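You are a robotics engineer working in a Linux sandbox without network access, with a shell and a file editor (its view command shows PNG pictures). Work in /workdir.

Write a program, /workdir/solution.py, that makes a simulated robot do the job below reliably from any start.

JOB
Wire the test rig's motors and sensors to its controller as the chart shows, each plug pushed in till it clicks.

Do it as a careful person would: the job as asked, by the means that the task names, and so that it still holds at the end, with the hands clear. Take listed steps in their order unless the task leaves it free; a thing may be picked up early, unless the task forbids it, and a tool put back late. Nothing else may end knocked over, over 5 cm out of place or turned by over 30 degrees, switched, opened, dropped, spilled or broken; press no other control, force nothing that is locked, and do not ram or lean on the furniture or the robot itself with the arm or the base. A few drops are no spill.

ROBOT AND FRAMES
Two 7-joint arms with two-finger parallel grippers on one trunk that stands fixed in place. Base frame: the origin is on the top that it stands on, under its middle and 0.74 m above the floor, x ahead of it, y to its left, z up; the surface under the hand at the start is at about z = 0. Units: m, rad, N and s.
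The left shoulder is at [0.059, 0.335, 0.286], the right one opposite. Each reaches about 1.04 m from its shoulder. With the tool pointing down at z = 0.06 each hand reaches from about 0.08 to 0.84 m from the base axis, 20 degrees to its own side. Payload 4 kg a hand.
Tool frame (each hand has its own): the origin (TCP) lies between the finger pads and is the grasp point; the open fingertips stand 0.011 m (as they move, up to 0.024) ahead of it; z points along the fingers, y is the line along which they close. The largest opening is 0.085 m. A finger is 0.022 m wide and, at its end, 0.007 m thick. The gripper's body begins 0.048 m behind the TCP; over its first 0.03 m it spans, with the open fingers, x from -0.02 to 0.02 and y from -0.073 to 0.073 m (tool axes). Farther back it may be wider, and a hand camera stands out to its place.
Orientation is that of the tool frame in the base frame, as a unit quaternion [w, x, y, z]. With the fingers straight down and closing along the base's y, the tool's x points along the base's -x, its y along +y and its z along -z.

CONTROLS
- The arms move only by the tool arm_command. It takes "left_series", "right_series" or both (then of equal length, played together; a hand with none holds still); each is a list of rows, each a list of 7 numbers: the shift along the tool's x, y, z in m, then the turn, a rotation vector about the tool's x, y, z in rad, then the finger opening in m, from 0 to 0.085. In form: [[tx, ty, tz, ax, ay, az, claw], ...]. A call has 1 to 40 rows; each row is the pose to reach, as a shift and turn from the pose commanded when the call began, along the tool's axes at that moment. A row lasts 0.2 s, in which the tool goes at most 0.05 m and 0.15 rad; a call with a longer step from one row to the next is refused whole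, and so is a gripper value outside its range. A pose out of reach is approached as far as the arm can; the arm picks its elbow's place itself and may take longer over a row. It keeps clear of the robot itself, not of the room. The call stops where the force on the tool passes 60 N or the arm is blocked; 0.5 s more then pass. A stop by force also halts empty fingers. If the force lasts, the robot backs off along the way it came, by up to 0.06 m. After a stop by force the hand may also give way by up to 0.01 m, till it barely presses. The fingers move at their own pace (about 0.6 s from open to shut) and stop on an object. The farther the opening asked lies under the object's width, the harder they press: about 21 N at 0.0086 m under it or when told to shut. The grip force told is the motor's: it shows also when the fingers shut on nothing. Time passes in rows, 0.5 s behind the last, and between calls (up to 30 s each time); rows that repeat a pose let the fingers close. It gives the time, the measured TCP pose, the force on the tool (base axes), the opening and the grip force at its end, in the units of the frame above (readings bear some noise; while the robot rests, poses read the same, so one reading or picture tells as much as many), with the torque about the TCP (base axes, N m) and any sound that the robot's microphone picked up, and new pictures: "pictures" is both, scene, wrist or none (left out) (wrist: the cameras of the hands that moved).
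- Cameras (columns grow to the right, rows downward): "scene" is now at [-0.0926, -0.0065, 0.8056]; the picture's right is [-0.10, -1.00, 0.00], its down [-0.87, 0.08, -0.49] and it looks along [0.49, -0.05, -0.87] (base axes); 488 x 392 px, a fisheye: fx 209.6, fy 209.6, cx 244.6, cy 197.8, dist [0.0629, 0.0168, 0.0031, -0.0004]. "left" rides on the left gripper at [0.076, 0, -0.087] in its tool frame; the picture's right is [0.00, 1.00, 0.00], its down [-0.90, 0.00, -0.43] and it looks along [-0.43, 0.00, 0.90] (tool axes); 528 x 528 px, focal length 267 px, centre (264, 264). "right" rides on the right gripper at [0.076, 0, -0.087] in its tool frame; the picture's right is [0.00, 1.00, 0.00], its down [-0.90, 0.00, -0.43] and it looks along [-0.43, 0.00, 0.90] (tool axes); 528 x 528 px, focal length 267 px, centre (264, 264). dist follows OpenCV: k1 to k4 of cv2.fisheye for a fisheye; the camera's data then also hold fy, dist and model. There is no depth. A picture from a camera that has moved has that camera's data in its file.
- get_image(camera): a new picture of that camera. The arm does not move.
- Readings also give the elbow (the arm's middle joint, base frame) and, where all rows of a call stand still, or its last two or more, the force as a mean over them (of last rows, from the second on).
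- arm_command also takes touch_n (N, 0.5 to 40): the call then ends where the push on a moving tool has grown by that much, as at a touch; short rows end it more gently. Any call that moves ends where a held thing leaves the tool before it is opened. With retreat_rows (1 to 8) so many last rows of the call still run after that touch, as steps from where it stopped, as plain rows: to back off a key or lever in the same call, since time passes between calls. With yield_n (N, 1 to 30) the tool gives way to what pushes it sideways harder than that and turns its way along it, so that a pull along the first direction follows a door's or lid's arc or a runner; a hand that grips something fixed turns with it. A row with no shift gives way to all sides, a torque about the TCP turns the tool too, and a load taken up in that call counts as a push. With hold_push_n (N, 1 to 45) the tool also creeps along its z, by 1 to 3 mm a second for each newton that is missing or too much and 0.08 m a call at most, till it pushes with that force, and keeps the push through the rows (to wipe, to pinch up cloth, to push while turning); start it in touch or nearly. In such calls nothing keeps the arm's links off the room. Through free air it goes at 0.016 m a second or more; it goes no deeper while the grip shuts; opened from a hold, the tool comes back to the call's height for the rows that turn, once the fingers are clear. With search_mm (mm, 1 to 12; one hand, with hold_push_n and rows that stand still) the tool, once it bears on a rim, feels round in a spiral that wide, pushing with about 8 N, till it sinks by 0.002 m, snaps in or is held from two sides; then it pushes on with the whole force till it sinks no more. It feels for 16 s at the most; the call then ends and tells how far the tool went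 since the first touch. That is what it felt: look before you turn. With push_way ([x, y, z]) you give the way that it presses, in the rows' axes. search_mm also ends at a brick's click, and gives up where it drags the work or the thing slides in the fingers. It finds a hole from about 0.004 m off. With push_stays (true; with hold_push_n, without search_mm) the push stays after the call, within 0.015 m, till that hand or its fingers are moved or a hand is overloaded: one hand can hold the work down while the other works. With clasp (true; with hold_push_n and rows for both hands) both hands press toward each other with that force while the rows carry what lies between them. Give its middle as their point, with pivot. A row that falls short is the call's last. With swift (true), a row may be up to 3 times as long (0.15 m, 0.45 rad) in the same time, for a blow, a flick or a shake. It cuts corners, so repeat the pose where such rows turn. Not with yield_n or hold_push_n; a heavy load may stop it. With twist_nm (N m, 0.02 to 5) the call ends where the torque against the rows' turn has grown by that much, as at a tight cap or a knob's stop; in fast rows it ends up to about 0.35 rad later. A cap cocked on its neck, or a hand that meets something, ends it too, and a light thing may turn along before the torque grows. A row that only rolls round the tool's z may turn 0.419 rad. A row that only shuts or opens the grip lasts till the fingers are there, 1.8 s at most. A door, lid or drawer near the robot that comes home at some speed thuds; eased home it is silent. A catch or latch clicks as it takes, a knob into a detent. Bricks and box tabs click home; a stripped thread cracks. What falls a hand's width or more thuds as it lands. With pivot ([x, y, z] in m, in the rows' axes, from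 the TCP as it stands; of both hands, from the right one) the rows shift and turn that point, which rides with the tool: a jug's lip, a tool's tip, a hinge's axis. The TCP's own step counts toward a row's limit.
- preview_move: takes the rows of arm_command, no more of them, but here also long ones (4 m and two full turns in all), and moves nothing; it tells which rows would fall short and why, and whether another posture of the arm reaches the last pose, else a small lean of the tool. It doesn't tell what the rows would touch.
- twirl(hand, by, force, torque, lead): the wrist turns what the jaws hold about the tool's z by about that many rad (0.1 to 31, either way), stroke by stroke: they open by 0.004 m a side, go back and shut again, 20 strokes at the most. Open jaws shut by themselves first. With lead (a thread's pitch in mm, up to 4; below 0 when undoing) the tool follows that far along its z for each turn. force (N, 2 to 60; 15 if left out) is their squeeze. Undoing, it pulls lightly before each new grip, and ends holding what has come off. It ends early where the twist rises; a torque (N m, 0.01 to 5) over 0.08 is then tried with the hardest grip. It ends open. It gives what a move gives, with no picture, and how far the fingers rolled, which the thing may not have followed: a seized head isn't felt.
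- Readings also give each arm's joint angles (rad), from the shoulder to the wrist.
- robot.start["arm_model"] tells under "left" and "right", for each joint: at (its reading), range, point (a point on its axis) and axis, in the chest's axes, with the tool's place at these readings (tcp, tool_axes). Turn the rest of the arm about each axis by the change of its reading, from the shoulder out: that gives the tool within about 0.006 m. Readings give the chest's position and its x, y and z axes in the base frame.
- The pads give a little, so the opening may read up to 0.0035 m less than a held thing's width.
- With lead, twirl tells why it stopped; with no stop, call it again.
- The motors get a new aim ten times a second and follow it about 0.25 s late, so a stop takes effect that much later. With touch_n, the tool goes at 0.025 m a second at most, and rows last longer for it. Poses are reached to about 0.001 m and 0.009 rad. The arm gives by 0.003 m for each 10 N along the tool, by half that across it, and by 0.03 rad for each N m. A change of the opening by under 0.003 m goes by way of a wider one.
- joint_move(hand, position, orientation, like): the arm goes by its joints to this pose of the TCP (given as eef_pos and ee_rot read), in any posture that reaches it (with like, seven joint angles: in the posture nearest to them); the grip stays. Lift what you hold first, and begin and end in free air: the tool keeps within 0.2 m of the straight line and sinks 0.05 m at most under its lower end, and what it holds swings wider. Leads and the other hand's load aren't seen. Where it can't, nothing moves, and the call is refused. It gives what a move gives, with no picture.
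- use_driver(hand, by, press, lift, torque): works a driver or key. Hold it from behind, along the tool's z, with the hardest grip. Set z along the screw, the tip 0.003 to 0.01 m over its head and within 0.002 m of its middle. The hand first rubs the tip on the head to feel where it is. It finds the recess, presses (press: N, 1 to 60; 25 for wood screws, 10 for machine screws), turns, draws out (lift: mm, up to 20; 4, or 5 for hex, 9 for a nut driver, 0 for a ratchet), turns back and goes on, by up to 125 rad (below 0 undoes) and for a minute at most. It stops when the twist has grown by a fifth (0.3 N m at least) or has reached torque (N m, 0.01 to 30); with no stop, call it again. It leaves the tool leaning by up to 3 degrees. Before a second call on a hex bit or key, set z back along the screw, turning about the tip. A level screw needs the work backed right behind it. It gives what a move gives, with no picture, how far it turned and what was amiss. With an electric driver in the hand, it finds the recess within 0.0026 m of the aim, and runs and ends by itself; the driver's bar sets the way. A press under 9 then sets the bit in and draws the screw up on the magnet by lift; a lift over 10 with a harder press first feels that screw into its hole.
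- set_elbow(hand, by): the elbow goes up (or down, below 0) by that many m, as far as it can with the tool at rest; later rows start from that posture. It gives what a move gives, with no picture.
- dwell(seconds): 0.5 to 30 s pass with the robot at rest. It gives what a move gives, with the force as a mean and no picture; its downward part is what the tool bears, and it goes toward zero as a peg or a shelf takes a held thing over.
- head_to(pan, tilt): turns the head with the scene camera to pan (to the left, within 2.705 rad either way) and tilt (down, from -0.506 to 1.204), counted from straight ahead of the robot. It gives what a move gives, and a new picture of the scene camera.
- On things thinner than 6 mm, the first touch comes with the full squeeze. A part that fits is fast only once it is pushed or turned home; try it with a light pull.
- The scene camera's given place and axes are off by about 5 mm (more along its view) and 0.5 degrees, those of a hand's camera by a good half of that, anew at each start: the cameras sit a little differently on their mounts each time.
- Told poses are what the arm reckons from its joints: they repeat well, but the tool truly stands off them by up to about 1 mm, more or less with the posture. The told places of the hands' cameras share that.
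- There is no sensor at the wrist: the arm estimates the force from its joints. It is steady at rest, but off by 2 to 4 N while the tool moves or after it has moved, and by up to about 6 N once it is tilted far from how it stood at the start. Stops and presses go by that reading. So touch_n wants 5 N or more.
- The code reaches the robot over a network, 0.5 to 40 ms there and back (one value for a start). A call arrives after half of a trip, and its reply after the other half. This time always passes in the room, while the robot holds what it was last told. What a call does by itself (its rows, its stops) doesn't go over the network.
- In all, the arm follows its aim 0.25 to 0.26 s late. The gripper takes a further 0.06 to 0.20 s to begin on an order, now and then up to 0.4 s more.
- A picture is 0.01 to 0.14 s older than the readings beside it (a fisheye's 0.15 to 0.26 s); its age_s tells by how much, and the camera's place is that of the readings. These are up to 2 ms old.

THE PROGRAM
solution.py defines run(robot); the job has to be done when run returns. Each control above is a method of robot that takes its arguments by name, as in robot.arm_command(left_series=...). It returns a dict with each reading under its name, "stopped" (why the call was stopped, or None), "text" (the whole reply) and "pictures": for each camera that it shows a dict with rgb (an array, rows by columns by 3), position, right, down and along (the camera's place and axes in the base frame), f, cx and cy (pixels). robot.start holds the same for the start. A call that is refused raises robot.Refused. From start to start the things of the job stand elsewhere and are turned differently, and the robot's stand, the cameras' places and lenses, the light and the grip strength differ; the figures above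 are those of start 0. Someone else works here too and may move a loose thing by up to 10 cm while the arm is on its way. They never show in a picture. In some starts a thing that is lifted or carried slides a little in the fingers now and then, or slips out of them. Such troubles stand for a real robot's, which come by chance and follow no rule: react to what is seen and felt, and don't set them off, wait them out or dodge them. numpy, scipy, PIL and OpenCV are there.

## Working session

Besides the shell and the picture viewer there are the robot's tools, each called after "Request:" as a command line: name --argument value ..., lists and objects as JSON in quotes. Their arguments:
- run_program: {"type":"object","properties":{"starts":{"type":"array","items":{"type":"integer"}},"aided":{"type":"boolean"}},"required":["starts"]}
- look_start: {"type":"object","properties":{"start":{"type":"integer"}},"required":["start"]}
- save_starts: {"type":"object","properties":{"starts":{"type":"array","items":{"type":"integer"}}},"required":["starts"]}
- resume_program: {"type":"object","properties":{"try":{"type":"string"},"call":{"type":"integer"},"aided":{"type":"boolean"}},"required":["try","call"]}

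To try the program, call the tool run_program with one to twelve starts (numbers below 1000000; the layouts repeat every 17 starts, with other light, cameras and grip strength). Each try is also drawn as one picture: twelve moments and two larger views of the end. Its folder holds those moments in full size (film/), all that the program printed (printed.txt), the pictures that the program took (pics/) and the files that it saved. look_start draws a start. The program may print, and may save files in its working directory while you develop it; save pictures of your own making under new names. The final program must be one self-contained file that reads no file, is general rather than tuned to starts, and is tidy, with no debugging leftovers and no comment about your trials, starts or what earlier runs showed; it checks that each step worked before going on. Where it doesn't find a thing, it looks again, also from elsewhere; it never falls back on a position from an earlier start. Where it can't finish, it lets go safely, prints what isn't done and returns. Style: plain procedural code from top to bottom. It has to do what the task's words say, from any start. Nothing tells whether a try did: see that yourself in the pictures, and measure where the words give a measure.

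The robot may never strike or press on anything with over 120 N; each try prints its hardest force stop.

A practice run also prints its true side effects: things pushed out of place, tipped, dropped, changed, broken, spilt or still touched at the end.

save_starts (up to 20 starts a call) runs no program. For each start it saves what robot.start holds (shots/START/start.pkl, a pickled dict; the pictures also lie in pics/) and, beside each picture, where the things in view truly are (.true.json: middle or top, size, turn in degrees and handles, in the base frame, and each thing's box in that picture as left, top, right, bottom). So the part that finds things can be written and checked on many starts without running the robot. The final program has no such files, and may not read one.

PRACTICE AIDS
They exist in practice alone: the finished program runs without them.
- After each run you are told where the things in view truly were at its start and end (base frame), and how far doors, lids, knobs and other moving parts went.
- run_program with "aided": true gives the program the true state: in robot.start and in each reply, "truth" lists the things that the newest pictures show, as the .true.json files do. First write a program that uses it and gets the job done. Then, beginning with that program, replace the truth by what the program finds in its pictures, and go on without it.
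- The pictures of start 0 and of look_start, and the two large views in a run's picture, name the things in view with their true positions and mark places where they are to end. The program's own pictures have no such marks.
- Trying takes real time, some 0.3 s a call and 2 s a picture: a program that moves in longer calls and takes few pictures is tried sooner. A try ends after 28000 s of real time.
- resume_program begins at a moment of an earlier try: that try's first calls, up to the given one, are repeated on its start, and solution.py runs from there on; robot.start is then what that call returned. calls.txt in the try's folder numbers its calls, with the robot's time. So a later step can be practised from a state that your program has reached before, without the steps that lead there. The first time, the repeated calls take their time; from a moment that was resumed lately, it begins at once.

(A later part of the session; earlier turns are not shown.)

Request:
run_program --starts '[0,1,2,4,7,9,10,11]' --aided true

```text
start 0: the program ran to its end; ended at 499 s after 273 calls; force stops 0; side effects: none; picture: runs/011_start0/film.png
truly, at the start (base frame, m): black lead middle [0.16, -0.123, 0.003]; lead plug middle [0.088, 0.084, 0.007], turned 16.0 degrees; lead plug middle [0.186, -0.334, 0.007], turned 171.0 degrees; black lead middle [0.15, 0.028, 0.004]; lead plug middle [0.184, 0.243, 0.007], turned 2.0 degrees; lead plug middle [0.102, -0.185, 0.007], turned 178.0 degrees; black lead middle [0.217, 0.031, 0.003]; lead plug middle [0.22, 0.253, 0.007], turned -1.0 degrees; lead plug middle [0.216, -0.19, 0.007], turned -180.0 degrees; black lead middle [0.242, -0.035, 0.003]; lead plug middle [0.244, 0.187, 0.007], turned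 -1.0 degrees; black lead middle [0.286, -0.038, 0.003]; lead plug middle [0.281, 0.184, 0.007], turned 1.0 degrees; lead plug middle [0.291, -0.259, 0.007], turned -179.0 degrees; wiring chart middle [0.582, -0.005, 0.133], turned -88.0 degrees; test rig middle [0.401, -0.029, 0.043], turned -92.0 degrees
truly, at the end (base frame, m): black lead middle [0.246, -0.127, 0.027]; lead plug middle [0.33, -0.028, 0.036], turned -90.0 degrees; lead plug middle [0.322, -0.291, 0.036], turned -95.0 degrees; black lead middle [0.24, 0.107, 0.018]; lead plug middle [0.332, 0.006, 0.036], turned -92.0 degrees; black lead middle [0.232, 0.067, 0.015]; black lead middle [0.266, -0.043, 0.019]; lead plug middle [0.33, -0.06, 0.036], turned -92.0 degrees; lead plug middle [0.327, -0.162, 0.036], turned -92.0 degrees; black lead middle [0.244, -0.104, 0.021]; lead plug middle [0.329, -0.093, 0.036], turned -92.0 degrees; lead plug middle [0.325, -0.227, 0.036], turned -94.0 degrees
[1, 1, 1, 1, 1, 1, 1, 1, 1, 1]

start 1: the program ran to its end; ended at 550 s after 310 calls; force stops 0; side effects: none; picture: runs/011_start1/film.png
truly, at the start (base frame, m): black lead middle [0.208, -0.042, 0.003]; lead plug middle [0.206, 0.177, 0.007], turned -5.0 degrees; lead plug middle [0.244, -0.259, 0.007], turned -170.0 degrees; black lead middle [0.23, 0.054, 0.004]; lead plug middle [0.244, 0.274, 0.007], turned 0.0 degrees; lead plug middle [0.186, -0.162, 0.007], turned 161.0 degrees; black lead middle [0.274, -0.02, 0.003]; lead plug middle [0.274, 0.202, 0.007], turned 0.0 degrees; lead plug middle [0.274, -0.241, 0.007], turned -180.0 degrees; black lead middle [0.31, 0.02, 0.003]; lead plug middle [0.31, 0.242, 0.007], turned 0.0 degrees; lead plug middle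 [0.31, -0.201, 0.007], turned -180.0 degrees; black lead middle [0.351, 0.017, 0.003]; lead plug middle [0.347, 0.238, 0.007], turned 1.0 degrees; lead plug middle [0.354, -0.205, 0.007], turned -179.0 degrees; test rig middle [0.448, 0.024, 0.043], turned -91.0 degrees
truly, at the end (base frame, m): black lead middle [0.278, 0.18, 0.017]; lead plug middle [0.378, 0.058, 0.036], turned -92.0 degrees; black lead middle [0.278, -0.107, 0.022]; lead plug middle [0.378, 0.026, 0.036], turned -91.0 degrees; lead plug middle [0.371, -0.24, 0.036], turned -92.0 degrees; black lead middle [0.261, -0.048, 0.017]; lead plug middle [0.377, -0.007, 0.036], turned -92.0 degrees; lead plug middle [0.374, -0.11, 0.036], turned -91.0 degrees; black lead middle [0.274, -0.07, 0.014]; lead plug middle [0.375, -0.039, 0.036], turned -95.0 degrees; black lead middle [0.304, 0.095, 0.02]; lead plug middle [0.382, 0.21, 0.036], turned -90.0 degrees; lead plug middle [0.378, 0.091, 0.036], turned -89.0 degrees
[1, 1, 1, 1, 1, 1, 1, 1, 1, 1]

start 2: the program ran to its end; ended at 579 s after 312 calls; force stops 0; side effects: none; picture: runs/011_start2/film.png
truly, at the start (base frame, m): black lead middle [0.252, -0.086, 0.004]; lead plug middle [0.182, 0.122, 0.007], turned 15.0 degrees; lead plug middle [0.304, -0.298, 0.007], turned -165.0 degrees; black lead middle [0.215, 0.078, 0.003]; lead plug middle [0.208, 0.299, 0.007], turned 4.0 degrees; lead plug middle [0.201, -0.142, 0.007], turned 175.0 degrees; black lead middle [0.28, -0.03, 0.004]; lead plug middle [0.267, 0.187, 0.007], turned 14.0 degrees; lead plug middle [0.235, -0.244, 0.007], turned 161.0 degrees; black lead middle [0.304, 0.005, 0.003]; lead plug middle [0.309, 0.227, 0.007], turned -1.0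 degrees; lead plug middle [0.298, -0.216, 0.007], turned 179.0 degrees; black lead middle [0.388, 0.148, 0.003]; lead plug middle [0.428, 0.366, 0.007], turned -11.0 degrees; lead plug middle [0.349, -0.07, 0.007], turned 170.0 degrees; test rig middle [0.448, 0.001, 0.045], turned -89.0 degrees
truly, at the end (base frame, m): black lead middle [0.293, -0.114, 0.023]; lead plug middle [0.398, 0.009, 0.036], turned -93.0 degrees; lead plug middle [0.382, -0.255, 0.036], turned -94.0 degrees; black lead middle [0.304, 0.163, 0.017]; lead plug middle [0.4, 0.042, 0.036], turned -94.0 degrees; black lead middle [0.279, -0.066, 0.017]; lead plug middle [0.396, -0.023, 0.036], turned -94.0 degrees; lead plug middle [0.391, -0.126, 0.036], turned -93.0 degrees; black lead middle [0.297, -0.077, 0.017]; lead plug middle [0.395, -0.056, 0.036], turned -94.0 degrees; lead plug middle [0.387, -0.191, 0.036], turned -93.0 degrees; black lead middle [0.311, 0.096, 0.018]
[1, 1, 1, 1, 1, 1, 1, 1, 1, 1]

start 4: the program ran to its end; ended at 603 s after 336 calls; force stops 0; side effects: none; picture: runs/011_start4/film.png
truly, at the start (base frame, m): black lead middle [0.136, 0.151, 0.003]; lead plug middle [0.145, -0.07, 0.007], turned -178.0 degrees; black lead middle [0.191, 0.169, 0.003]; lead plug middle [0.192, -0.052, 0.007], turned -180.0 degrees; black lead middle [0.231, 0.056, 0.003]; lead plug middle [0.21, 0.277, 0.007], turned 6.0 degrees; lead plug middle [0.256, -0.164, 0.007], turned -171.0 degrees; black lead middle [0.248, 0.147, 0.003]; lead plug middle [0.237, 0.369, 0.007], turned 2.0 degrees; lead plug middle [0.269, -0.073, 0.007], turned -170.0 degrees; black lead middle [0.304, 0.088, 0.003]; lead plug middle [0.304, 0.31, 0.007],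 turned 0.0 degrees; lead plug middle [0.303, -0.133, 0.007], turned 180.0 degrees; wiring chart middle [0.582, 0.056, 0.133], turned -92.0 degrees; test rig middle [0.393, 0.102, 0.043], turned -90.0 degrees; cleaning caddy middle [0.33, 0.585, 0.023], turned -90.0 degrees
truly, at the end (base frame, m): black lead middle [0.132, 0.151, 0.003]; lead plug middle [0.14, -0.071, 0.007], turned -173.0 degrees; black lead middle [0.184, 0.188, 0.011]; lead plug middle [0.174, -0.013, 0.01], turned -178.0 degrees; black lead middle [0.225, -0.035, 0.015]; black lead middle [0.218, 0.048, 0.016]; black lead middle [0.223, 0.013, 0.024]; lead plug middle [0.322, -0.098, 0.036], turned -93.0 degrees
[0, 1, 0, 0, 1, 1, 1, 1, 1, 1]

start 7: the program ran to its end; ended at 744 s after 388 calls; force stops 0; side effects: none; picture: runs/011_start7/film.png
truly, at the start (base frame, m): black lead middle [0.122, -0.147, 0.003]; lead plug middle [0.079, 0.068, 0.007], turned 6.0 degrees; black lead middle [0.162, -0.004, 0.004]; lead plug middle [0.216, 0.21, 0.007], turned -14.0 degrees; black lead middle [0.219, -0.183, 0.004]; lead plug middle [0.235, 0.037, 0.007], turned -2.0 degrees; lead plug middle [0.214, -0.403, 0.007], turned 178.0 degrees; black lead middle [0.219, -0.097, 0.003]; lead plug middle [0.21, 0.123, 0.007], turned 2.0 degrees; lead plug middle [0.24, -0.317, 0.007], turned -177.0 degrees; black lead middle [0.291, -0.147, 0.003]; lead plug middle [0.294, 0.074, 0.007], turned -1.0 degrees; lead plug middle [0.289, -0.369, 0.007], turned 179.0 degrees; test rig middle [0.391, -0.095, 0.043], turned -90.0 degrees; wiring chart middle [0.582, -0.175, 0.133], turned -90.0 degrees
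truly, at the end (base frame, m): black lead middle [0.219, 0.057, 0.02]; lead plug middle [0.323, 0.17, 0.036], turned -89.0 degrees; lead plug middle [0.323, -0.062, 0.036], turned -90.0 degrees; black lead middle [0.21, 0.029, 0.016]; black lead middle [0.225, -0.229, 0.019]; lead plug middle [0.323, -0.095, 0.036], turned -90.0 degrees; lead plug middle [0.323, -0.36, 0.036], turned -91.0 degrees; black lead middle [0.209, -0.17, 0.017]; lead plug middle [0.323, -0.128, 0.036], turned -91.0 degrees; lead plug middle [0.323, -0.23, 0.036], turned -89.0 degrees; black lead middle [0.21, -0.208, 0.019]; lead plug middle [0.322, -0.161, 0.036], turned -92.0 degrees; lead plug middle [0.322, -0.295, 0.036], turned -90.0 degrees
[1, 1, 1, 1, 1, 1, 1, 1, 1, 1]

start 9: the program ran to its end; ended at 478 s after 271 calls; force stops 0; side effects: none; picture: runs/011_start9/film.png
truly, at the start (base frame, m): black lead middle [0.178, -0.079, 0.003]; lead plug middle [0.181, 0.143, 0.007], turned -1.0 degrees; lead plug middle [0.175, -0.3, 0.007], turned 179.0 degrees; black lead middle [0.245, 0.08, 0.003]; lead plug middle [0.246, 0.301, 0.007], turned 0.0 degrees; lead plug middle [0.243, -0.142, 0.007], turned 180.0 degrees; black lead middle [0.358, -0.077, 0.003]; lead plug middle [0.362, 0.145, 0.007], turned -1.0 degrees; lead plug middle [0.354, -0.298, 0.007], turned 179.0 degrees; black lead middle [0.293, -0.069, 0.003]; lead plug middle [0.293, 0.152, 0.007], turned 0.0 degrees; lead plug middle [0.292, -0.291, 0.007], turned 180.0 degrees; black lead middle [0.318, 0.073, 0.003]; lead plug middle [0.31, 0.294, 0.007], turned 2.0 degrees; lead plug middle [0.326, -0.149, 0.007], turned -178.0 degrees; test rig middle [0.459, 0.004, 0.043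], turned -89.0 degrees
truly, at the end (base frame, m): black lead middle [0.282, 0.154, 0.02]; lead plug middle [0.388, 0.035, 0.036], turned -89.0 degrees; black lead middle [0.274, 0.124, 0.016]; black lead middle [0.277, -0.132, 0.018]; lead plug middle [0.39, -0.063, 0.036], turned -89.0 degrees; lead plug middle [0.391, -0.198, 0.036], turned -88.0 degrees; black lead middle [0.293, -0.129, 0.019]; lead plug middle [0.389, 0.002, 0.036], turned -89.0 degrees; lead plug middle [0.392, -0.262, 0.036], turned -90.0 degrees; black lead middle [0.28, -0.074, 0.015]; lead plug middle [0.389, -0.03, 0.036], turned -89.0 degrees; lead plug middle [0.391, -0.133, 0.036], turned -88.0 degrees
[1, 1, 1, 1, 1, 1, 1, 1, 1, 1]

start 10: the program ran to its end; ended at 100 s after 49 calls; force stops 0; side effects: none; picture: runs/011_start10/film.png
truly, at the start (base frame, m): black lead middle [0.127, -0.02, 0.003]; lead plug middle [0.137, 0.201, 0.007], turned -3.0 degrees; lead plug middle [0.117, -0.242, 0.007], turned 177.0 degrees; black lead middle [0.231, 0.022, 0.003]; lead plug middle [0.266, 0.24, 0.007], turned -8.0 degrees; lead plug middle [0.194, -0.194, 0.007], turned 177.0 degrees; black lead middle [0.297, -0.183, 0.004]; lead plug middle [0.329, 0.035, 0.007], turned -7.0 degrees; lead plug middle [0.277, -0.402, 0.007], turned -178.0 degrees; black lead middle [0.229, -0.096, 0.003]; lead plug middle [0.268, 0.122, 0.007], turned -10.0 degrees; lead plug middle [0.186, -0.313, 0.007], turned 167.0 degrees; black lead middle [0.296, -0.077, 0.003]; lead plug middle [0.296, 0.143, 0.007], turned -8.0 degrees; lead plug middle [0.298, -0.298, 0.007], turned 173.0 degrees; wiring chart middle [0.59, -0.074, 0.133], turned -91.0 degrees
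truly, at the end (base frame, m): black lead middle [0.127, -0.02, 0.003]; lead plug middle [0.137, 0.201, 0.007], turned -3.0 degrees; lead plug middle [0.117, -0.242, 0.007], turned 177.0 degrees; black lead middle [0.231, 0.022, 0.003]; lead plug middle [0.194, -0.194, 0.007], turned 177.0 degrees; black lead middle [0.297, -0.183, 0.004]; lead plug middle [0.277, -0.402, 0.007], turned -178.0 degrees; black lead middle [0.229, -0.096, 0.003]; lead plug middle [0.186, -0.313, 0.007], turned 167.0 degrees; black lead middle [0.296, -0.077, 0.003]; lead plug middle [0.298, -0.298, 0.007], turned 173.0 degrees
Not done: the rig's sockets and the chart could not be read.
[0, 0, 0, 0, 0, 0, 0, 0, 0, 0]

start 11: the program ran to its end; ended at 558 s after 318 calls; force stops 0; side effects: none; picture: runs/011_start11/film.png
truly, at the start (base frame, m): black lead middle [0.185, -0.141, 0.003]; lead plug middle [0.196, 0.08, 0.007], turned -3.0 degrees; black lead middle [0.245, 0.024, 0.003]; lead plug middle [0.261, 0.245, 0.007], turned -4.0 degrees; lead plug middle [0.228, -0.197, 0.007], turned 176.0 degrees; black lead middle [0.286, -0.113, 0.003]; lead plug middle [0.276, 0.108, 0.007], turned 3.0 degrees; lead plug middle [0.296, -0.335, 0.007], turned -175.0 degrees; black lead middle [0.303, -0.041, 0.003]; lead plug middle [0.302, 0.18, 0.007], turned 0.0 degrees; lead plug middle [0.304, -0.263, 0.007], turned -179.0 degrees; black lead middle [0.354, -0.034, 0.003]; lead plug middle [0.36, 0.187, 0.007], turned -2.0 degrees; lead plug middle [0.347, -0.256, 0.007], turned 178.0 degrees; wiring chart middle [0.638, -0.058, 0.133], turned -90.0 degrees; test rig middle [0.454, -0.064, 0.043], turned -88.0 degrees
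truly, at the end (base frame, m): black lead middle [0.29, -0.199, 0.02]; lead plug middle [0.383, -0.066, 0.036], turned -88.0 degrees; lead plug middle [0.392, -0.331, 0.036], turned -88.0 degrees; black lead middle [0.275, 0.078, 0.017]; black lead middle [0.276, -0.137, 0.014]; lead plug middle [0.384, -0.099, 0.036], turned -88.0 degrees; lead plug middle [0.388, -0.202, 0.036], turned -88.0 degrees; black lead middle [0.286, 0.012, 0.016]; black lead middle [0.31, -0.149, 0.017]; lead plug middle [0.384, -0.132, 0.036], turned -89.0 degrees; lead plug middle [0.389, -0.266, 0.036], turned -91.0 degrees
[1, 1, 1, 1, 1, 1, 1, 1, 1, 1]
```

```bash
cd /workdir && cat src/c_rig.py src/d_leads.py
```

```text
# ---------------------------------------------------------------- the rig and the chart

def rig_point(ahead, left, z):
    """A point given from the middle of the rig's front face."""
    rig = state["rig"]
    return rig["middle"] + ahead * heading(rig["yaw"]) + left * leftward(rig["yaw"]) + z * UP


def rig_coordinates(points):
    rig = state["rig"]
    offset = np.asarray(points) - rig["middle"]
    return offset @ heading(rig["yaw"]), offset @ leftward(rig["yaw"]), offset[..., 2]


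def track_rig(socket, mouth):
    """Correct the rig's place by where one of its sockets was seen."""
    ahead, left, _ = rig_coordinates(mouth)
    lever = socket["left"] / (RIG_LENGTH / 2)
    shift = ahead / (1 + lever ** 2)
    state["rig"] = {"middle": rig_point(shift, left - socket["left"], 0),
                    "yaw": state["rig"]["yaw"] - shift * lever / (RIG_LENGTH / 2)}


def hidden_by_rig(view, points):
    hidden = np.zeros(points.shape[:-1], bool)
    for z in (0.0, 0.03, RIG_HEIGHT):
        ahead, left, _ = rig_coordinates(at_height(view, points, z))
        hidden |= (ahead > -0.003) & (ahead < 0.25) & (abs(left) < RIG_LENGTH / 2)
    return hidden


def find_board(view):
    """Middle and yaw of the front edge of the rig's wooden board, or None."""
    cell = 0.002
    xs, ys = np.arange(0.15, 0.62, cell), np.arange(-0.6, 0.6, cell) + view["position"][1]
    colours, seen = sample(view, grid(0.004 * UP, heading(0), xs, leftward(0), ys))
    warmth = np.log((colours[..., 0] + 8) / (colours[..., 2] + 8))
    wood = np.clip((warmth - np.median(warmth[seen]) - 0.08) / 0.2, 0, 1) * seen
    wood = cv2.GaussianBlur(wood.astype(np.float32), (0, 0), 0.7)
    columns = np.arange(len(ys))
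    best = (0.0, None, None)
    for slope in np.arange(-0.4, 0.4, 0.004):
        rows = np.arange(len(xs))[:, None] + slope * (columns - len(ys) / 2)
        level = cv2.remap(wood, np.tile(columns, (len(xs), 1)).astype(np.float32), rows.astype(np.float32),
                          cv2.INTER_LINEAR)
        totals = level.sum(1)
        rise = totals[5:] - 2 * totals[2:-3] - totals[1:-4] - totals[:-5]
        if rise.max() > best[0]:
            best = (rise.max(), slope, rise.argmax() + 5, level)
    if best[0] * cell < 0.1 * RIG_LENGTH:
        return None
    _, slope, at, level = best
    along = np.flatnonzero(median_filter(level[at - 2:at + 3].max(0), 3) > 0.4)
    along = along[abs(along - np.median(along)) * cell < 0.8 * RIG_LENGTH]
    ends = along[[0, -1]]
    if abs(np.ptp(ends) * cell * np.hypot(1, slope) - RIG_LENGTH) > 0.04:
        return None
    x = xs[0] + cell * (at - 3 + slope * (ends.mean() - len(ys) / 2))
    return {"middle": np.array([x, ys[0] + cell * ends.mean(), 0.0]), "yaw": -np.arctan(slope)}


def face_patch(view, left, half, low, high, cell=0.0005):
    """The rig's front as seen square on, rows from the top down and columns from the left."""
    heights, lefts = np.arange(high, low, -cell), left + np.arange(half, -half, -cell)
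    points = grid(rig_point(0, 0, 0), UP, heights, leftward(state["rig"]["yaw"]), lefts)
    return (*sample(view, points), points)


def box_mean(image, width, height, right=0, down=0):
    return np.roll(cv2.blur(image, (width, height)), (-down, -right), (0, 1))


def socket_response(colours):
    """How much each cell of a face patch looks like the middle of a socket: a dark oblong in an even band."""
    light = np.log(colours.mean(2) + 4)
    inside = box_mean(light, 25, 17)
    quarters = np.max([box_mean(light, 7, 5, dx, dy) for dx in (-6, 0, 6) for dy in (-3, 3)], 0)
    sides = np.array([box_mean(light, 5, 13, -17), box_mean(light, 5, 13, 17),
                      box_mean(light, 21, 5, 0, -13), box_mean(light, 21, 5, 0, 13)])
    return sides.mean(0) - inside, sides.min(0) - quarters - 0.5 * abs(sides[0] - sides[1])


def see_sockets(view):
    """The empty sockets in a picture, each with the colour of its stripe and the label over it."""
    colours, seen, points = face_patch(view, rig_coordinates(view["position"])[1], 0.17, 0.005, 0.065)
    contrast, solid = socket_response(colours)
    whole = box_mean(seen.astype(np.float32), 61, 41) > 0.99
    peaks = (contrast == maximum_filter(contrast, 31)) & (solid > 0.15) & whole
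    found = []
    for point in points[peaks & (abs(points[..., 2] - SOCKET_Z) < 0.013)]:
        found.append({"at": at_height(view, point, SOCKET_Z), "view": view})
    return found


def glyph(ink):
    """The biggest mark in a patch, brought to one size."""
    count, labels, stats, _ = cv2.connectedComponentsWithStats((ink > (ink.max() + np.median(ink)) / 2).astype(np.uint8))
    if count < 2:
        return np.zeros(400)
    mark = 1 + stats[1:, 4].argmax()
    x, y, w, h = stats[mark, :4]
    shape = cv2.resize((labels == mark)[y:y + h, x:x + w].astype(np.float32), (20, 20), interpolation=cv2.INTER_AREA)
    shape = cv2.GaussianBlur(shape, (0, 0), 1.0).ravel()
    shape -= shape.mean()
    return shape / (np.linalg.norm(shape) + 1e-9)


def hue_of(colour, white):
    """A colour's place in the colour circle, its length being the saturation."""
    r, g, b = np.moveaxis(colour / white, -1, 0)
    return np.stack([r - (g + b) / 2, 0.866 * (g - b)], -1) / (np.maximum(np.maximum(r, g), b)[..., None] + 1e-6)


def read_sockets(views):
    """Set the rig's place from close pictures, and list its sockets from left to right."""
    found = [socket for view in views for socket in see_sockets(view)]
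    if len(found) < 4:
        return []
    ahead, left, _ = rig_coordinates(np.array([socket["at"] for socket in found]))
    lines = [np.polyfit(left[[i, j]], ahead[[i, j]], 1) for i in range(len(left)) for j in range(len(left))
             if left[i] - left[j] > 0.1] or [np.array([0.0, np.median(ahead)])]
    in_line = max((abs(np.polyval(line, left) - ahead) < 0.003 for line in lines), key=np.sum)
    slope, shift = np.polyfit(left[in_line], ahead[in_line], 1)
    state["rig"] = {"middle": rig_point(shift, 0, 0), "yaw": state["rig"]["yaw"] - np.arctan(slope)}
    sockets = []
    for socket in sorted((s for s, good in zip(found, in_line) if good),
                         key=lambda s: np.linalg.norm(s["at"] - s["view"]["position"])):
        left = rig_coordinates(socket["at"])[1]
        if any(abs(left - known["left"]) < 0.015 for known in sockets):
            continue
        label = face_patch(socket["view"], left, 0.013, 0.0505, 0.0705)[0]
        stripe = face_patch(socket["view"], left, 0.013, 0.044, 0.054)[0].mean(1)
        hues = hue_of(stripe, np.percentile(label, 75, (0, 1)))
        sockets.append({"left": left, "hue": hues[np.linalg.norm(hues, axis=1).argmax()],
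                        "glyph": glyph(-label.mean(2))})
    return sorted(sockets, key=lambda socket: -socket["left"])


def read_chart(view):
    """The chart's rows from the top down: the port's mark on a dark tile, and the colour it leads to."""
    image = np.ascontiguousarray(view["rgb"][int(view["tip_row"]) + 8::-1, ::-1])
    light = image.mean(2)
    paper = np.median(image[light > np.percentile(light, 70)], 0)
    hues = hue_of(cv2.GaussianBlur(image, (0, 0), 0.8), paper)
    vivid = (np.linalg.norm(hues, axis=2) > 0.4) & (image.max(2) > 0.2 * paper.max())
    inked = ((light < 0.55 * paper.mean()) & ~vivid).astype(np.uint8)
    outlines = cv2.findContours(inked, cv2.RETR_EXTERNAL, cv2.CHAIN_APPROX_SIMPLE)[0]
    blocks = []
    for mask in (vivid.astype(np.uint8), cv2.drawContours(inked, outlines, -1, 1, -1)):
        mask = cv2.morphologyEx(mask, cv2.MORPH_OPEN, np.ones((9, 9), np.uint8))
        _, _, stats, middles = cv2.connectedComponentsWithStats(mask)
        blocks.append([(m, s[2], s[3]) for s, m in zip(stats[1:], middles[1:]) if s[4] > 0.7 * s[2] * s[3]])
    rows = []
    for (x, y), width, height in blocks[0]:
        tiles = [(abs(m[1] - y), *m, w, h) for m, w, h in blocks[1] if 2 * width < x - m[0] < 7 * width
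                 and w > 1.3 * h and 0.7 < h / height < 1.4 and abs(m[1] - y) < 0.6 * height]
        if tiles and 0.6 < width / height < 1.7:
            rows.append({"hue": hues[int(y) - 2:int(y) + 3, int(x) - 2:int(x) + 3].mean((0, 1)), "tile": min(tiles)[1:]})
    rows.sort(key=lambda entry: entry["tile"][1])
    if len(rows) < 2:
        return []
    lean = np.polyfit([entry["tile"][1] for entry in rows], [entry["tile"][0] for entry in rows], 1)[0]
    for entry in rows:
        x, y, w, h = entry.pop("tile")
        down, right = np.meshgrid(np.linspace(-0.41, 0.41, 48) * h, np.linspace(-0.3, 0.3, 48) * w, indexing="ij")
        entry["glyph"] = glyph(map_coordinates(light, [y + down, x + right + lean * down], order=1))
    return rows


def pair_up(sockets, chart):
    """The (device, port) sockets that the chart's rows join, or [] if chart and rig don't agree."""
    devices = [socket for socket in sockets if np.linalg.norm(socket["hue"]) > 0.38]
    ports = [socket for socket in sockets if np.linalg.norm(socket["hue"]) <= 0.38]
    if not chart or len(devices) != len(chart) or len(ports) != len(chart):
        return []
    apart = np.array([[abs(np.angle(complex(*entry["hue"]) / complex(*device["hue"]))) for device in devices]
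                      for entry in chart])
    alike = np.array([[entry["glyph"] @ port["glyph"] for port in ports] for entry in chart])
    rows, by_colour = linear_sum_assignment(apart ** 2)
    _, by_mark = linear_sum_assignment(-alike - 0.1 * np.eye(len(chart)))
    if apart[rows, by_colour].max() > 0.5:
        return []
    return [(devices[d], ports[p]) for d, p in zip(by_colour, by_mark)]


# ---------------------------------------------------------------- plugs and cables

def read_map(patch, layer, points, beyond=0.0):
    """Values of a table map's layer where the camera sees these points."""
    offset = at_height(patch["view"], points, patch["points"][0, 0, 2]) - patch["points"][0, 0]
    cells = np.stack([offset @ heading(patch["yaw"]), offset @ leftward(patch["yaw"])]) / patch["cell"]
    image = patch[layer] if isinstance(layer, str) else layer
    return map_coordinates(image.astype(np.float32, copy=False), cells, order=1, cval=beyond)


def beside(plug, ahead, left=0.0, z=None):
    """Points given from a plug's middle, along its nose and to its left."""
    points = plug["at"] + np.multiply.outer(ahead, heading(plug["yaw"])) + np.multiply.outer(left, leftward(plug["yaw"]))
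    return points if z is None else points * [1, 1, 0] + np.multiply.outer(z, UP)


def paleness(patch):
    """How much each cell looks like a plug's body, which is lighter and bluer than the table."""
    pale = 0.65 * np.clip(patch["blue"] / 0.12, -0.2, 1) + 0.35 * np.clip((patch["light"] - 1) / 0.2, 0, 1)
    return (pale * (1 - patch["dark"])).astype(np.float32)


def fit_plug(patch, pale, plug):
    """Sharpen a plug's place and yaw by its body's outline and its black boot."""
    sight = (plug["at"] - patch["view"]["position"]) / (patch["view"]["position"][2] - plug["at"][2])
    slant = sight @ heading(plug["yaw"])
    boot = min(BOOT_RADIUS * slant, BODY[2] / 2 * slant) - BODY[0] / 2
    width = BODY[1] / 2 + BODY[2] / 2 * abs(sight @ leftward(plug["yaw"]))
    rim = max(0.001, patch["cell"])
    marks = []
    for side in (-1, 1):
        for along in np.linspace(-0.007, 0.009, 5):
            marks += [(along, side * (width - rim), 1, 0), (along, side * (width + rim), -1, 0)]
        marks += [(boot + rim, side * 0.001, 0, -2), (boot - rim, side * 0.001, 0, 2), (boot + 0.004, side * 0.003, 1, -1)]
        for along in np.linspace(-0.004, -0.014, 5):
            marks += [(boot + along, side * 0.0008, 0, 0.6), (boot + along, side * 0.0045, 0, -0.3)]
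    ahead, left, by_pale, by_dark = np.array(marks).T
    best = np.array([*plug["at"][:2], plug["yaw"]])
    for step, turn, n in ((0.0012, 0.06, 5), (0.0003, 0.015, 3)):
        trials = best + (np.indices([2 * n + 1] * 3).reshape(3, -1).T - n) * [step, step, turn]
        cos, sin = np.cos(trials[:, 2:]), np.sin(trials[:, 2:])
        points = np.stack([trials[:, :1] + ahead * cos - left * sin, trials[:, 1:2] + ahead * sin + left * cos,
                           np.full((len(trials), len(marks)), plug["at"][2])], -1)
        best = trials[(read_map(patch, pale, points) @ by_pale + read_map(patch, "dark", points) @ by_dark).argmax()]
    return dict(plug, at=np.array([best[0], best[1], plug["at"][2]]), yaw=wrap(best[2]))


def find_plugs(patch):
    """The plugs that lie on a patch of the table: middle of the body, yaw of the nose, and how sure each is."""
    pale, cell = paleness(patch), patch["cell"]
    reach = int(0.026 / cell)
    rows, columns = np.mgrid[-reach:reach + 1, -reach:reach + 1] * cell
    turns = np.arange(0, 2 * np.pi, np.pi / 16)
    scores = []
    for turn in turns:
        ahead, left = rows * np.cos(turn) + columns * np.sin(turn), abs(columns * np.cos(turn) - rows * np.sin(turn))
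        body = (abs(ahead) < 0.011) & (left < 0.0065)
        round_it = (left > 0.0105) & (left < 0.0155) & (abs(ahead) < 0.012) | (abs(ahead + 0.02) < 0.003) & (left < 0.009)
        boot = (abs(ahead + 0.02) < 0.005) & (left < 0.002)
        bodily = cv2.filter2D(pale, -1, (body / body.sum() - round_it / round_it.sum()).astype(np.float32))
        booted = cv2.filter2D(patch["dark"].astype(np.float32), -1, (boot / boot.sum()).astype(np.float32))
        scores.append(np.clip(bodily, 0, 1) * np.sqrt(np.clip(booted, 0, 1)))
    score, turn = np.max(scores, 0) * patch["open"], turns[np.argmax(scores, 0)]
    plugs = []
    for i, j in sorted(np.argwhere((score == maximum_filter(score, 5)) & (score > 0.45)), key=lambda c: -score[tuple(c)]):
        plug = {"at": patch["points"][i, j], "yaw": wrap(turn[i, j] + patch["yaw"]), "sure": float(score[i, j])}
        if all(np.linalg.norm(plug["at"] - known["at"]) > 0.0135 for known in plugs):
            plugs.append(fit_plug(patch, pale, plug))
    return plugs


def cable_height(start_z, s):
    """Height of a cable s m on from a boot at start_z."""
    droop = 0.04 + 3.0 * max(start_z - BODY[2] / 2, 0.0)
    return 0.0025 + (start_z - 0.0025) * (1 + np.cos(np.pi * min(s / droop, 1.0))) / 2


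def cable_layer(patch, plugs):
    """Where a cable may run: dark lines, and beneath the plugs."""
    dark = patch["dark"].astype(np.float32)
    wide = cv2.morphologyEx(dark, cv2.MORPH_OPEN, np.ones([int(0.016 / patch["cell"])] * 2, np.uint8))
    layer = cv2.GaussianBlur(dark - 0.6 * wide, (0, 0), 0.0009 / patch["cell"])
    crest = patch["open"] & (layer > 0.3) & (layer > 0.85 * maximum_filter(layer, 3))
    layer = np.clip(layer / (np.percentile(layer[crest], 15) if crest.any() else 1), 0, 1)
    for plug in plugs:
        offset = patch["points"] - at_height(patch["view"], beside(plug, 0.005), patch["points"][0, 0, 2])
        under = (abs(offset @ heading(plug["yaw"])) < 0.021) & (abs(offset @ leftward(plug["yaw"])) < 0.011)
        layer[under] = np.maximum(layer[under], 0.6)
    return layer


def trace(patch, layer, start, ends):
    """Follow the cable from a plug's boot. For each end: the cost of the best way there, and that way."""
    step, boot = 0.005, -BODY[0] / 2 - BOOT
    bends = np.array([-0.36, -0.24, -0.14, -0.065, 0, 0.065, 0.14, 0.24, 0.36])
    at, yaw = np.tile(beside(start, boot), (3, 1)), start["yaw"] + np.pi + np.array([-0.15, 0.0, 0.15])
    cost, history = np.zeros(3), []
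    best = [(NO_WAY, None)] * len(ends)
    for count in range(1, int((CABLE + 0.05) / step)):
        parents = np.repeat(np.arange(len(at)), len(bends))
        bend = np.tile(bends, len(at))
        z = cable_height(start["at"][2], count * step)
        yaw = yaw[parents] + bend
        run = np.sqrt(step ** 2 - (z - at[0, 2]) ** 2)
        at = np.stack([at[parents, 0] + run * np.cos(yaw), at[parents, 1] + run * np.sin(yaw), np.full(len(yaw), z)], 1)
        cost = cost[parents] + 1.2 * (1 - read_map(patch, layer, at)) ** 2 + (bend / 0.55) ** 2
        order = np.argsort(cost)
        order = order[cost[order] < cost[order[0]] + 7]
        cells = np.round(at[order, :2] / 0.0015) @ [1e6, 1e3] + np.round(wrap(yaw[order]) / 0.1)
        keep = order[np.sort(np.unique(cells, return_index=True)[1])[:1500]]
        at, yaw, cost = at[keep], yaw[keep], cost[keep]
        history.append((at, parents[keep]))
        if count * step < CABLE - 0.05:
            continue
        for k, end in enumerate(ends):
            miss = at_height(patch["view"], at, end["at"][2]) - beside(end, boot)
            ahead, left = miss @ heading(end["yaw"]), miss @ leftward(end["yaw"])
            spread = 0.009 + 0.2 * (start["at"][2] + end["at"][2] - BODY[2])
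            total = (cost + (left / 0.004) ** 2 + (ahead / 0.008) ** 2 + (wrap(yaw - end["yaw"]) / 0.5) ** 2
                     + 0.5 * ((count * step - ahead - CABLE) / spread) ** 2)
            if total.min() < best[k][0]:
                index, way = total.argmin(), []
                for points, before in history[::-1]:
                    way.append(points[index])
                    index = before[index]
                best[k] = (total.min(), np.array(way[::-1]))
    return best


def matchings(indices):
    """All ways to put these in pairs; with an odd count, one stays single."""
    if len(indices) < 2:
        return [[]]
    ways = matchings(indices[1:]) if len(indices) % 2 else []
    for other in indices[1:]:
        rest = [index for index in indices[1:] if index != other]
        ways += [[(indices[0], other)] + more for more in matchings(rest)]
    return ways
```

```bash
cd /workdir && cat src/e_plan.py src/dev.py
```

```text
# ---------------------------------------------------------------- what the hands can do

def seat(socket, short=0.0):
    """A plug's place in a socket, or so many m short of it."""
    return {"at": rig_point(-BODY[0] / 2 - short, socket["left"], SOCKET_Z), "yaw": state["rig"]["yaw"]}


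def grip_of(thing):
    """How a thing is taken: a plug by its body, unless it says by its boot, or a spot of cable."""
    return thing.get("by", "body")


def grasp_pose(thing, pitch, roll=0.0):
    """The hand's pose for taking a plug, or a spot of cable, from the table."""
    axes, grip = tool(thing["yaw"], pitch, roll), GRIPS[grip_of(thing)]
    z = max(grip["z"], 0.0004 + 0.015 * abs(np.sin(roll))) + 0.011 * abs(np.sin(pitch))
    return beside(thing, grip["ahead"], 0.0, z) - TIP * axes[:, 2], axes


def carrying_pose(plug, pitch):
    """The hand's pose when the plug that it took from the table is at this place."""
    position, axes = grasp_pose(plug, pitch)
    return position + (plug["at"][2] - BODY[2] / 2) * UP, axes


def within_reach(hand, position, axes):
    """Whether an arm reaches a pose, with room between the hand and the robot's own mast and arms."""
    wrist = position - WRIST * axes[:, 2]
    yaw = wrap(np.arctan2(axes[1, 1], axes[0, 1]) - np.pi / 2 + SIDE[hand] * 1.3)
    if not 0.255 < np.linalg.norm(wrist - state["shoulder"][hand]) < 0.718 or abs(yaw) > 2.2:
        return False
    points = position + np.vstack([HAND_OUTLINE, WRIST_OUTLINE]) @ axes.T
    posts = [(np.zeros(3), 0.06), (state["shoulder"][hand], 0.065), (state["shoulder"][OTHER[hand]], 0.075)]
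    return all(np.linalg.norm((points - post)[:, :2], axis=1).min() > radius for post, radius in posts)


def clear_of_rig(position, axes):
    """Whether the hand has room beside the rig and the plugs in it, and stays over the work area."""
    points = np.stack(rig_coordinates(position + HAND_OUTLINE @ axes.T), 1)
    boxes = [(0, 0.3, 0.0, RIG_LENGTH / 2, BOARD_HEIGHT)]
    for socket in state["sockets"]:
        boxes += [(0, 0.3, socket["left"], 0.028, RIG_HEIGHT), (0.015, 0.3, socket["left"], 0.028, RIG_HEIGHT + 0.016)]
        if socket["filled"]:
            boxes.append((-0.036, 0, socket["left"], 0.009, SOCKET_Z + 0.008))
    front, back, middle, half, top = np.array(boxes).T[..., None]
    ahead, left, z = points.T
    outside = np.maximum([np.maximum(front - ahead, ahead - back), abs(left - middle) - half, z - top], 0)
    return abs(left).max() < 0.49 and np.linalg.norm(outside, axis=0).min() > 0.004


def can_take(hand, thing, pitch, roll=0.0):
    position, axes = grasp_pose(thing, pitch, roll)
    return (within_reach(hand, position, axes) and within_reach(hand, position + 0.08 * UP, axes)
            and clear_of_rig(position, axes))


def can_insert(hand, socket, pitch):
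    return pitch >= 0 and all(within_reach(hand, *carrying_pose(seat(socket, short), pitch))
                              for short in (-0.004, STAND_OFF))


def lean_cost(pitch, roll):
    return 0.6 * abs(pitch - PITCHES[0]) + 0.4 * abs(roll) + 2 * abs(pitch * roll) + 0.3 * (abs(roll) > 0.35)


def crowding(patch, plugs, thing):
    """What lies in the fingers' way round a plug or a spot of cable: 0 for nothing, 1 or more if it is blocked."""
    by = grip_of(thing)
    middle, inner = GRIPS[by]["ahead"], GRIPS[by]["opening"] / 2
    ahead, left = np.meshgrid(middle + np.linspace(-0.013, 0.013, 14), inner + np.linspace(-0.001, 0.01, 8))
    under_fingers = beside(thing, np.vstack([ahead, ahead]), np.vstack([left, -left]), 0.003)
    cables = (read_map(patch, "dark", under_fingers) * read_map(patch, "open", under_fingers) > 0.6).mean()
    along = np.linspace(-BODY[0] / 2 - BOOT, BODY[0] / 2 + NOSE, 20)
    outline = np.outer([-1, 0, 1], np.where(abs(along) < 0.013, BODY[1] / 2, 0.0045))
    room = 1.0
    for other in plugs:
        if by == "cable" or np.linalg.norm(other["at"] - thing["at"]) > 0.004:
            offset = beside(other, np.tile(along, (3, 1)), outline) - thing["at"]
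            room = min(room, np.maximum(abs(offset @ heading(thing["yaw"]) - middle) - 0.011,
                                        abs(offset @ leftward(thing["yaw"])) - inner - 0.007).min())
    blocked = 1.0 if room < 0.0015 else 0.2 * (room < 0.005)
    if by == "cable":
        return blocked + 25 * cables
    top = beside(thing, *np.meshgrid(np.linspace(-0.009, 0.010, 14), np.linspace(-0.005, 0.005, 8)), BODY[2])
    covered = min(12 * (read_map(patch, "dark", top) > 0.4).mean(), 1.0)
    return blocked + min(2 * cables, 0.4) + covered * (by == "body")


def crossings(patch, way):
    """How many other strands cross a cable."""
    fine = np.concatenate([np.linspace(a, b, 3, endpoint=False) for a, b in zip(way, way[1:])])
    across = np.cross(np.gradient(fine, axis=0), UP)
    across *= 0.008 / np.linalg.norm(across, axis=1, keepdims=True)
    return min(np.sum(np.diff(1 * (read_map(patch, "dark", fine + side * across) > 0.5)) > 0) for side in (-1, 1))


def free_room(patch, plug, way):
    """For each cell of the table, the distance to the nearest thing other than this lead."""
    taken = ((patch["dark"] > 0.5) | (cv2.blur(paleness(patch), (3, 3)) > 0.45) | ~patch["open"]).astype(np.uint8)
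    own = [(beside(plug, ahead), 0.011) for ahead in (-0.02, -0.012, 0.0, 0.012, 0.02)]
    for point, radius in own + [(point, 0.0045) for point in way[:50]]:
        offset = at_height(patch["view"], point, patch["points"][0, 0, 2]) - patch["points"][0, 0]
        cell = [int(round(offset @ axis / patch["cell"])) for axis in (leftward(patch["yaw"]), heading(patch["yaw"]))]
        cv2.circle(taken, cell, int(round(radius / patch["cell"])), 0, -1)
    return cv2.distanceTransform(1 - taken, cv2.DIST_L2, 5) * patch["cell"]


def moved_along(held, plug, spot):
    """Where the held part of a lead gets to when its plug goes to a spot."""
    behind = np.linalg.norm((held["at"] - plug["at"])[:2])
    return dict(held, at=beside(spot, -behind, 0.0, held["at"][2]), yaw=spot["yaw"])


def clear_spot(scene, plan):
    """A free place to lay a plug, from which a hand can take it to its socket."""
    patch, plug, held, way = scene["patch"], plan["plug"], plan["held"], plan["way"]
    room, strands = free_room(patch, plug, way), crossings(patch, way)
    behind = np.linalg.norm((held["at"] - plug["at"])[:2])
    pivot = way[min(len(way) - 1, 30 + int(behind / 0.007))]
    root = seat(plan["anchor"], 0.07)["at"] if plan["anchor"] else None
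    spots = []
    for offset in (np.indices((25, 25)).reshape(2, -1).T - 12) * 0.015:
        at = plug["at"] + [*offset, 0.0]
        spot = {"at": at, "yaw": np.arctan2(*(plug["at"] - at if behind > 0.09 else at - pivot)[1::-1])}
        end = moved_along(held, plug, spot)["at"]
        if np.linalg.norm(offset) < 0.035 or abs(wrap(spot["yaw"] - held["yaw"])) > 1.3:
            continue
        if root is not None and np.linalg.norm(end - root) > max(0.29 - behind, np.linalg.norm(held["at"] - root)):
            continue
        free = read_map(patch, room, beside(spot, np.linspace(-0.025, 0.02, 5))).min()
        tail = read_map(patch, room, beside(spot, np.linspace(-0.065, -0.03, 6))).min()
        outward = max(0.0, rig_coordinates(held["at"])[0] - rig_coordinates(end)[0])
        pushed = max(0.0, np.linalg.norm(plug["at"] - pivot) - np.linalg.norm(at - pivot)) * (behind <= 0.09)
        spots.append((2 * np.linalg.norm(offset) + 3 * pushed + 40 * max(0, 0.028 - free) + 20 * max(0, 0.012 - tail)
                      + 15 * max(0, rig_coordinates(at)[0] + 0.09) + 3 * outward * min(strands, 3), spot))
    grips = [(hand, pitch) for pitch in PITCHES for hand in HANDS if can_insert(hand, plan["socket"], pitch)]
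    for cost, spot in sorted(spots, key=lambda entry: entry[0]):
        margins = [dict(spot, at=spot["at"] + 0.015 * heading(turn)) for turn in np.arange(4) * np.pi / 2]
        if (can_take(plan["hand"], moved_along(held, plug, spot), plan["pitch"], plan["roll"])
                and all(any(can_take(hand, near, pitch) for hand, pitch in grips) for near in margins)):
            return cost, spot
    return np.inf, None


def options(scene, task):
    """Ways to get on with a task: push its plug in, or first shift it by its body, its boot or its cable."""
    plug, way = task["plug"], task["way"]
    boot, found = dict(plug, by="boot"), []
    leans = sorted(((pitch, roll) for pitch in PITCHES + (-0.15, -0.3) for roll in ROLLS), key=lambda lean: lean_cost(*lean))
    for hand in HANDS:
        usable = [lean for lean in leans if can_take(hand, plug, *lean)]
        direct = [lean for lean in usable if task["certain"] and can_insert(hand, task["socket"], lean[0])]
        found += [(0.0, "insert", plug, hand, *lean) for lean in direct[:3]]
        found += [(0.35, "shift", plug, hand, *lean) for lean in usable[:2]]
        found += [(0.55, "shift", boot, hand, *lean) for lean in leans
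                  if abs(lean[0]) < 0.2 and abs(lean[1]) < 0.25 and can_take(hand, boot, *lean)][:2]
        for k in range(3, min(len(way) - 3, 45), 2):
            spot = {"at": way[k] * [1, 1, 0] + 0.002 * UP, "yaw": np.arctan2(*(way[k - 3] - way[k + 3])[1::-1]), "by": "cable"}
            if can_take(hand, spot, 0.0):
                found.append((0.8 + 0.012 * k, "shift", spot, hand, 0.0, 0.0))
    plans = []
    for cost, action, held, hand, pitch, roll in found:
        crowded = crowding(scene["patch"], scene["plugs"], held)
        cost += task["cost"] + lean_cost(pitch, roll) + crowded + 1.5 * (crowded >= 1)
        cost += sum(0.5 for at, step in state["failures"]
                    if step in (action, grip_of(held)) and np.linalg.norm(at - held["at"]) < 0.015)
        plans.append(dict(task, cost=cost, action=action, held=held, hand=hand, pitch=pitch, roll=roll))
    return plans


# ---------------------------------------------------------------- which plug goes where

def straight_way(plug):
    return beside(plug, -BODY[0] / 2 - BOOT - 0.005 * np.arange(1, 10))


def best_matching(costs, indices):
    """The cheapest way to join these plugs in pairs: its cost and its pairs."""
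    return min((sum(costs[pair] for pair in pairs), pairs) for pairs in matchings(indices))


def nearness(plug, places):
    return max((np.exp(-(np.linalg.norm((plug["at"] - at)[:2]) / 0.012) ** 2) for at in places), default=0.0)


def finishing_task(scene, layer, costs, anchor, socket):
    """Find the free end of the lead that sits in one socket of a pair, by its cable and by what has moved."""
    plugs = scene["plugs"]
    traced = trace(scene["patch"], layer, seat(anchor), plugs)
    totals = np.array([traced[k][0] + 0.5 * best_matching(costs, [i for i in range(len(plugs)) if i != k])[0]
                       + 3.0 * (nearness(plug, state["others"]) - nearness(plug, state["own"]))
                       for k, plug in enumerate(plugs)])
    k = totals.argmin()
    way = straight_way(plugs[k]) if traced[k][1] is None else traced[k][1][::-1]
    certain = np.sum(totals < totals[k] + 2.0) == 1 and (traced[k][1] is not None or len(plugs) == 1)
    log("totals", np.sort(totals)[:3], traced[k][0])
    return {"plug": plugs[k], "partner": None, "way": way, "socket": socket, "anchor": anchor,
            "certain": certain or state["doubts"] > 2, "cost": 0.0}


def starting_tasks(scene, ways, costs):
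    """The first end of any loose lead. Leads near the rig come first, as finished loops would bury them."""
    plugs, tasks = scene["plugs"], []
    partners = dict(best_matching(costs, list(range(len(plugs))))[1])
    partners.update({b: a for a, b in partners.items()})
    for side in (1, -1):
        on_side = [pair for pair in state["pairs"] if side * (pair[0]["left"] - pair[1]["left"]) > 0]
        waiting = [pair for pair in on_side if not pair[0]["filled"] and not pair[1]["filled"]]
        if not waiting:
            continue
        pair = max(waiting, key=lambda sockets: side * sockets[1]["left"])
        for k, plug in enumerate(plugs):
            way = ways[k][partners[k]][1] if k in partners else None
            far_end = beside(plug, -CABLE) if way is None else way[-1]
            way = straight_way(plug) if way is None else way
            toward = np.sign(rig_coordinates(plug["at"])[1] - rig_coordinates(far_end)[1])
            socket = max(pair, key=lambda each: toward * each["left"])
            pushed = max(0.0, 0.33 - np.linalg.norm(far_end - seat(socket, 0.05)["at"]))
            depths = -rig_coordinates(np.array([plug["at"], far_end, *way]))[0]
            cost = (3 * pushed + 20 * np.clip(depths.min(), 0.03, 0.08) + 12 * depths.mean()
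                    + 1.5 * (depths[1] < 0.015) - 0.3 * len(on_side))
            tasks.append({"plug": plug, "partner": plugs[partners[k]] if k in partners else None, "way": way,
                          "socket": socket, "anchor": None, "certain": True, "cost": cost})
    return tasks


def list_tasks(scene):
    """What could be done next: the free end of a half-wired lead, else the first end of a loose one."""
    patch, plugs = scene["patch"], scene["plugs"]
    if not plugs:
        return []
    layer = cable_layer(patch, plugs)
    ways = [trace(patch, layer, plug, plugs) for plug in plugs]
    costs = np.array([[cost for cost, _ in each] for each in ways])
    costs = (costs + costs.T) / 2
    begun = [pair if pair[0]["filled"] else pair[::-1] for pair in state["pairs"] if pair[0]["filled"] != pair[1]["filled"]]
    return [finishing_task(scene, layer, costs, *pair) for pair in begun] or starting_tasks(scene, ways, costs)

# ======================= development harness (not part of the final program)
import pickle as _pk, time as _tm, traceback as _tb, sys as _sys
_REC = []
_LOG = []
def _strip(r):
    o = {k: v for k, v in r.items() if k != 'pictures'}
    o['pictures'] = {c: {k: v for k, v in p.items() if k != 'rgb'} for c, p in (r.get('pictures') or {}).items()}
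    return o
class _Proxy:
    def __init__(s, robot):
        s._r = robot; s.start = robot.start; s.Refused = robot.Refused
        _REC.append(('start', {}, _strip(robot.start)))
    def __getattr__(s, name):
        f = getattr(s._r, name)
        def call(**kw):
            try: r = f(**kw)
            except s._r.Refused as e:
                _REC.append((name, kw, {'refused': str(e)})); _LOG.append('#%d REFUSED %s %s' % (len(_REC) - 1, name, e)); raise
            _REC.append((name, kw, _strip(r))); s.last_text = r['text'][-250:].replace('\n', ' ')
            std = ('stops so far', 'clock', 'left_', 'right_', 'chest', 'head pan', 'left joints allow', 'right joints allow', 'picture', 'truth')
            ex = [l for l in r['text'].split('\n') if l and not l.startswith(std)]
            if name not in ('get_image', 'preview_move') and (ex or r.get('stopped')): _LOG.append('#%d %s stopped=%s | %s' % (len(_REC) - 1, name, r.get('stopped'), ' | '.join(ex)[:300]))
            return r
        return call
def _fmt(v):
    if isinstance(v, np.ndarray): return np.array2string(v, precision=4, suppress_small=True, max_line_width=400).replace('\n', '') if v.size < 10 else 'arr%s' % (v.shape,)
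    if isinstance(v, (float, np.floating)): return '%.4f' % v
    if isinstance(v, dict): return 'pic' if 'rgb' in v else '{' + ' '.join('%s:%s' % (k, _fmt(x)) for k, x in v.items()) + '}'
    if isinstance(v, (list, tuple)): return '[' + ', '.join(_fmt(x) for x in v[:12]) + ']'
    return str(v)
def log(*a):
    _LOG.append('#%d t%.0f ' % (len(_REC) - 1, state.get('last', {}).get('clock', 0)) + ' '.join(_fmt(x) for x in a))
def _watch(name):
    f = globals()[name]
    def g(*a, **k):
        r = f(*a, **k); log(name, _fmt(list(a))[:160], '->', _fmt(r)[:700]); return r
    globals()[name] = g
for _n in globals().get('_WATCH', ()):
    if _n in globals(): _watch(_n)
_run = run
def run(robot):
    t0 = _tm.time()
    try: _run(_Proxy(robot))
    except Exception:
        _LOG.append(_tb.format_exc()); print(_tb.format_exc()[-600:])
    log('real time', _tm.time() - t0, 'cpu', _tm.process_time())
    _pk.dump(_REC, open('rec.pkl', 'wb')); open('log.txt', 'w').write('\n'.join(_LOG) + '\n')
```

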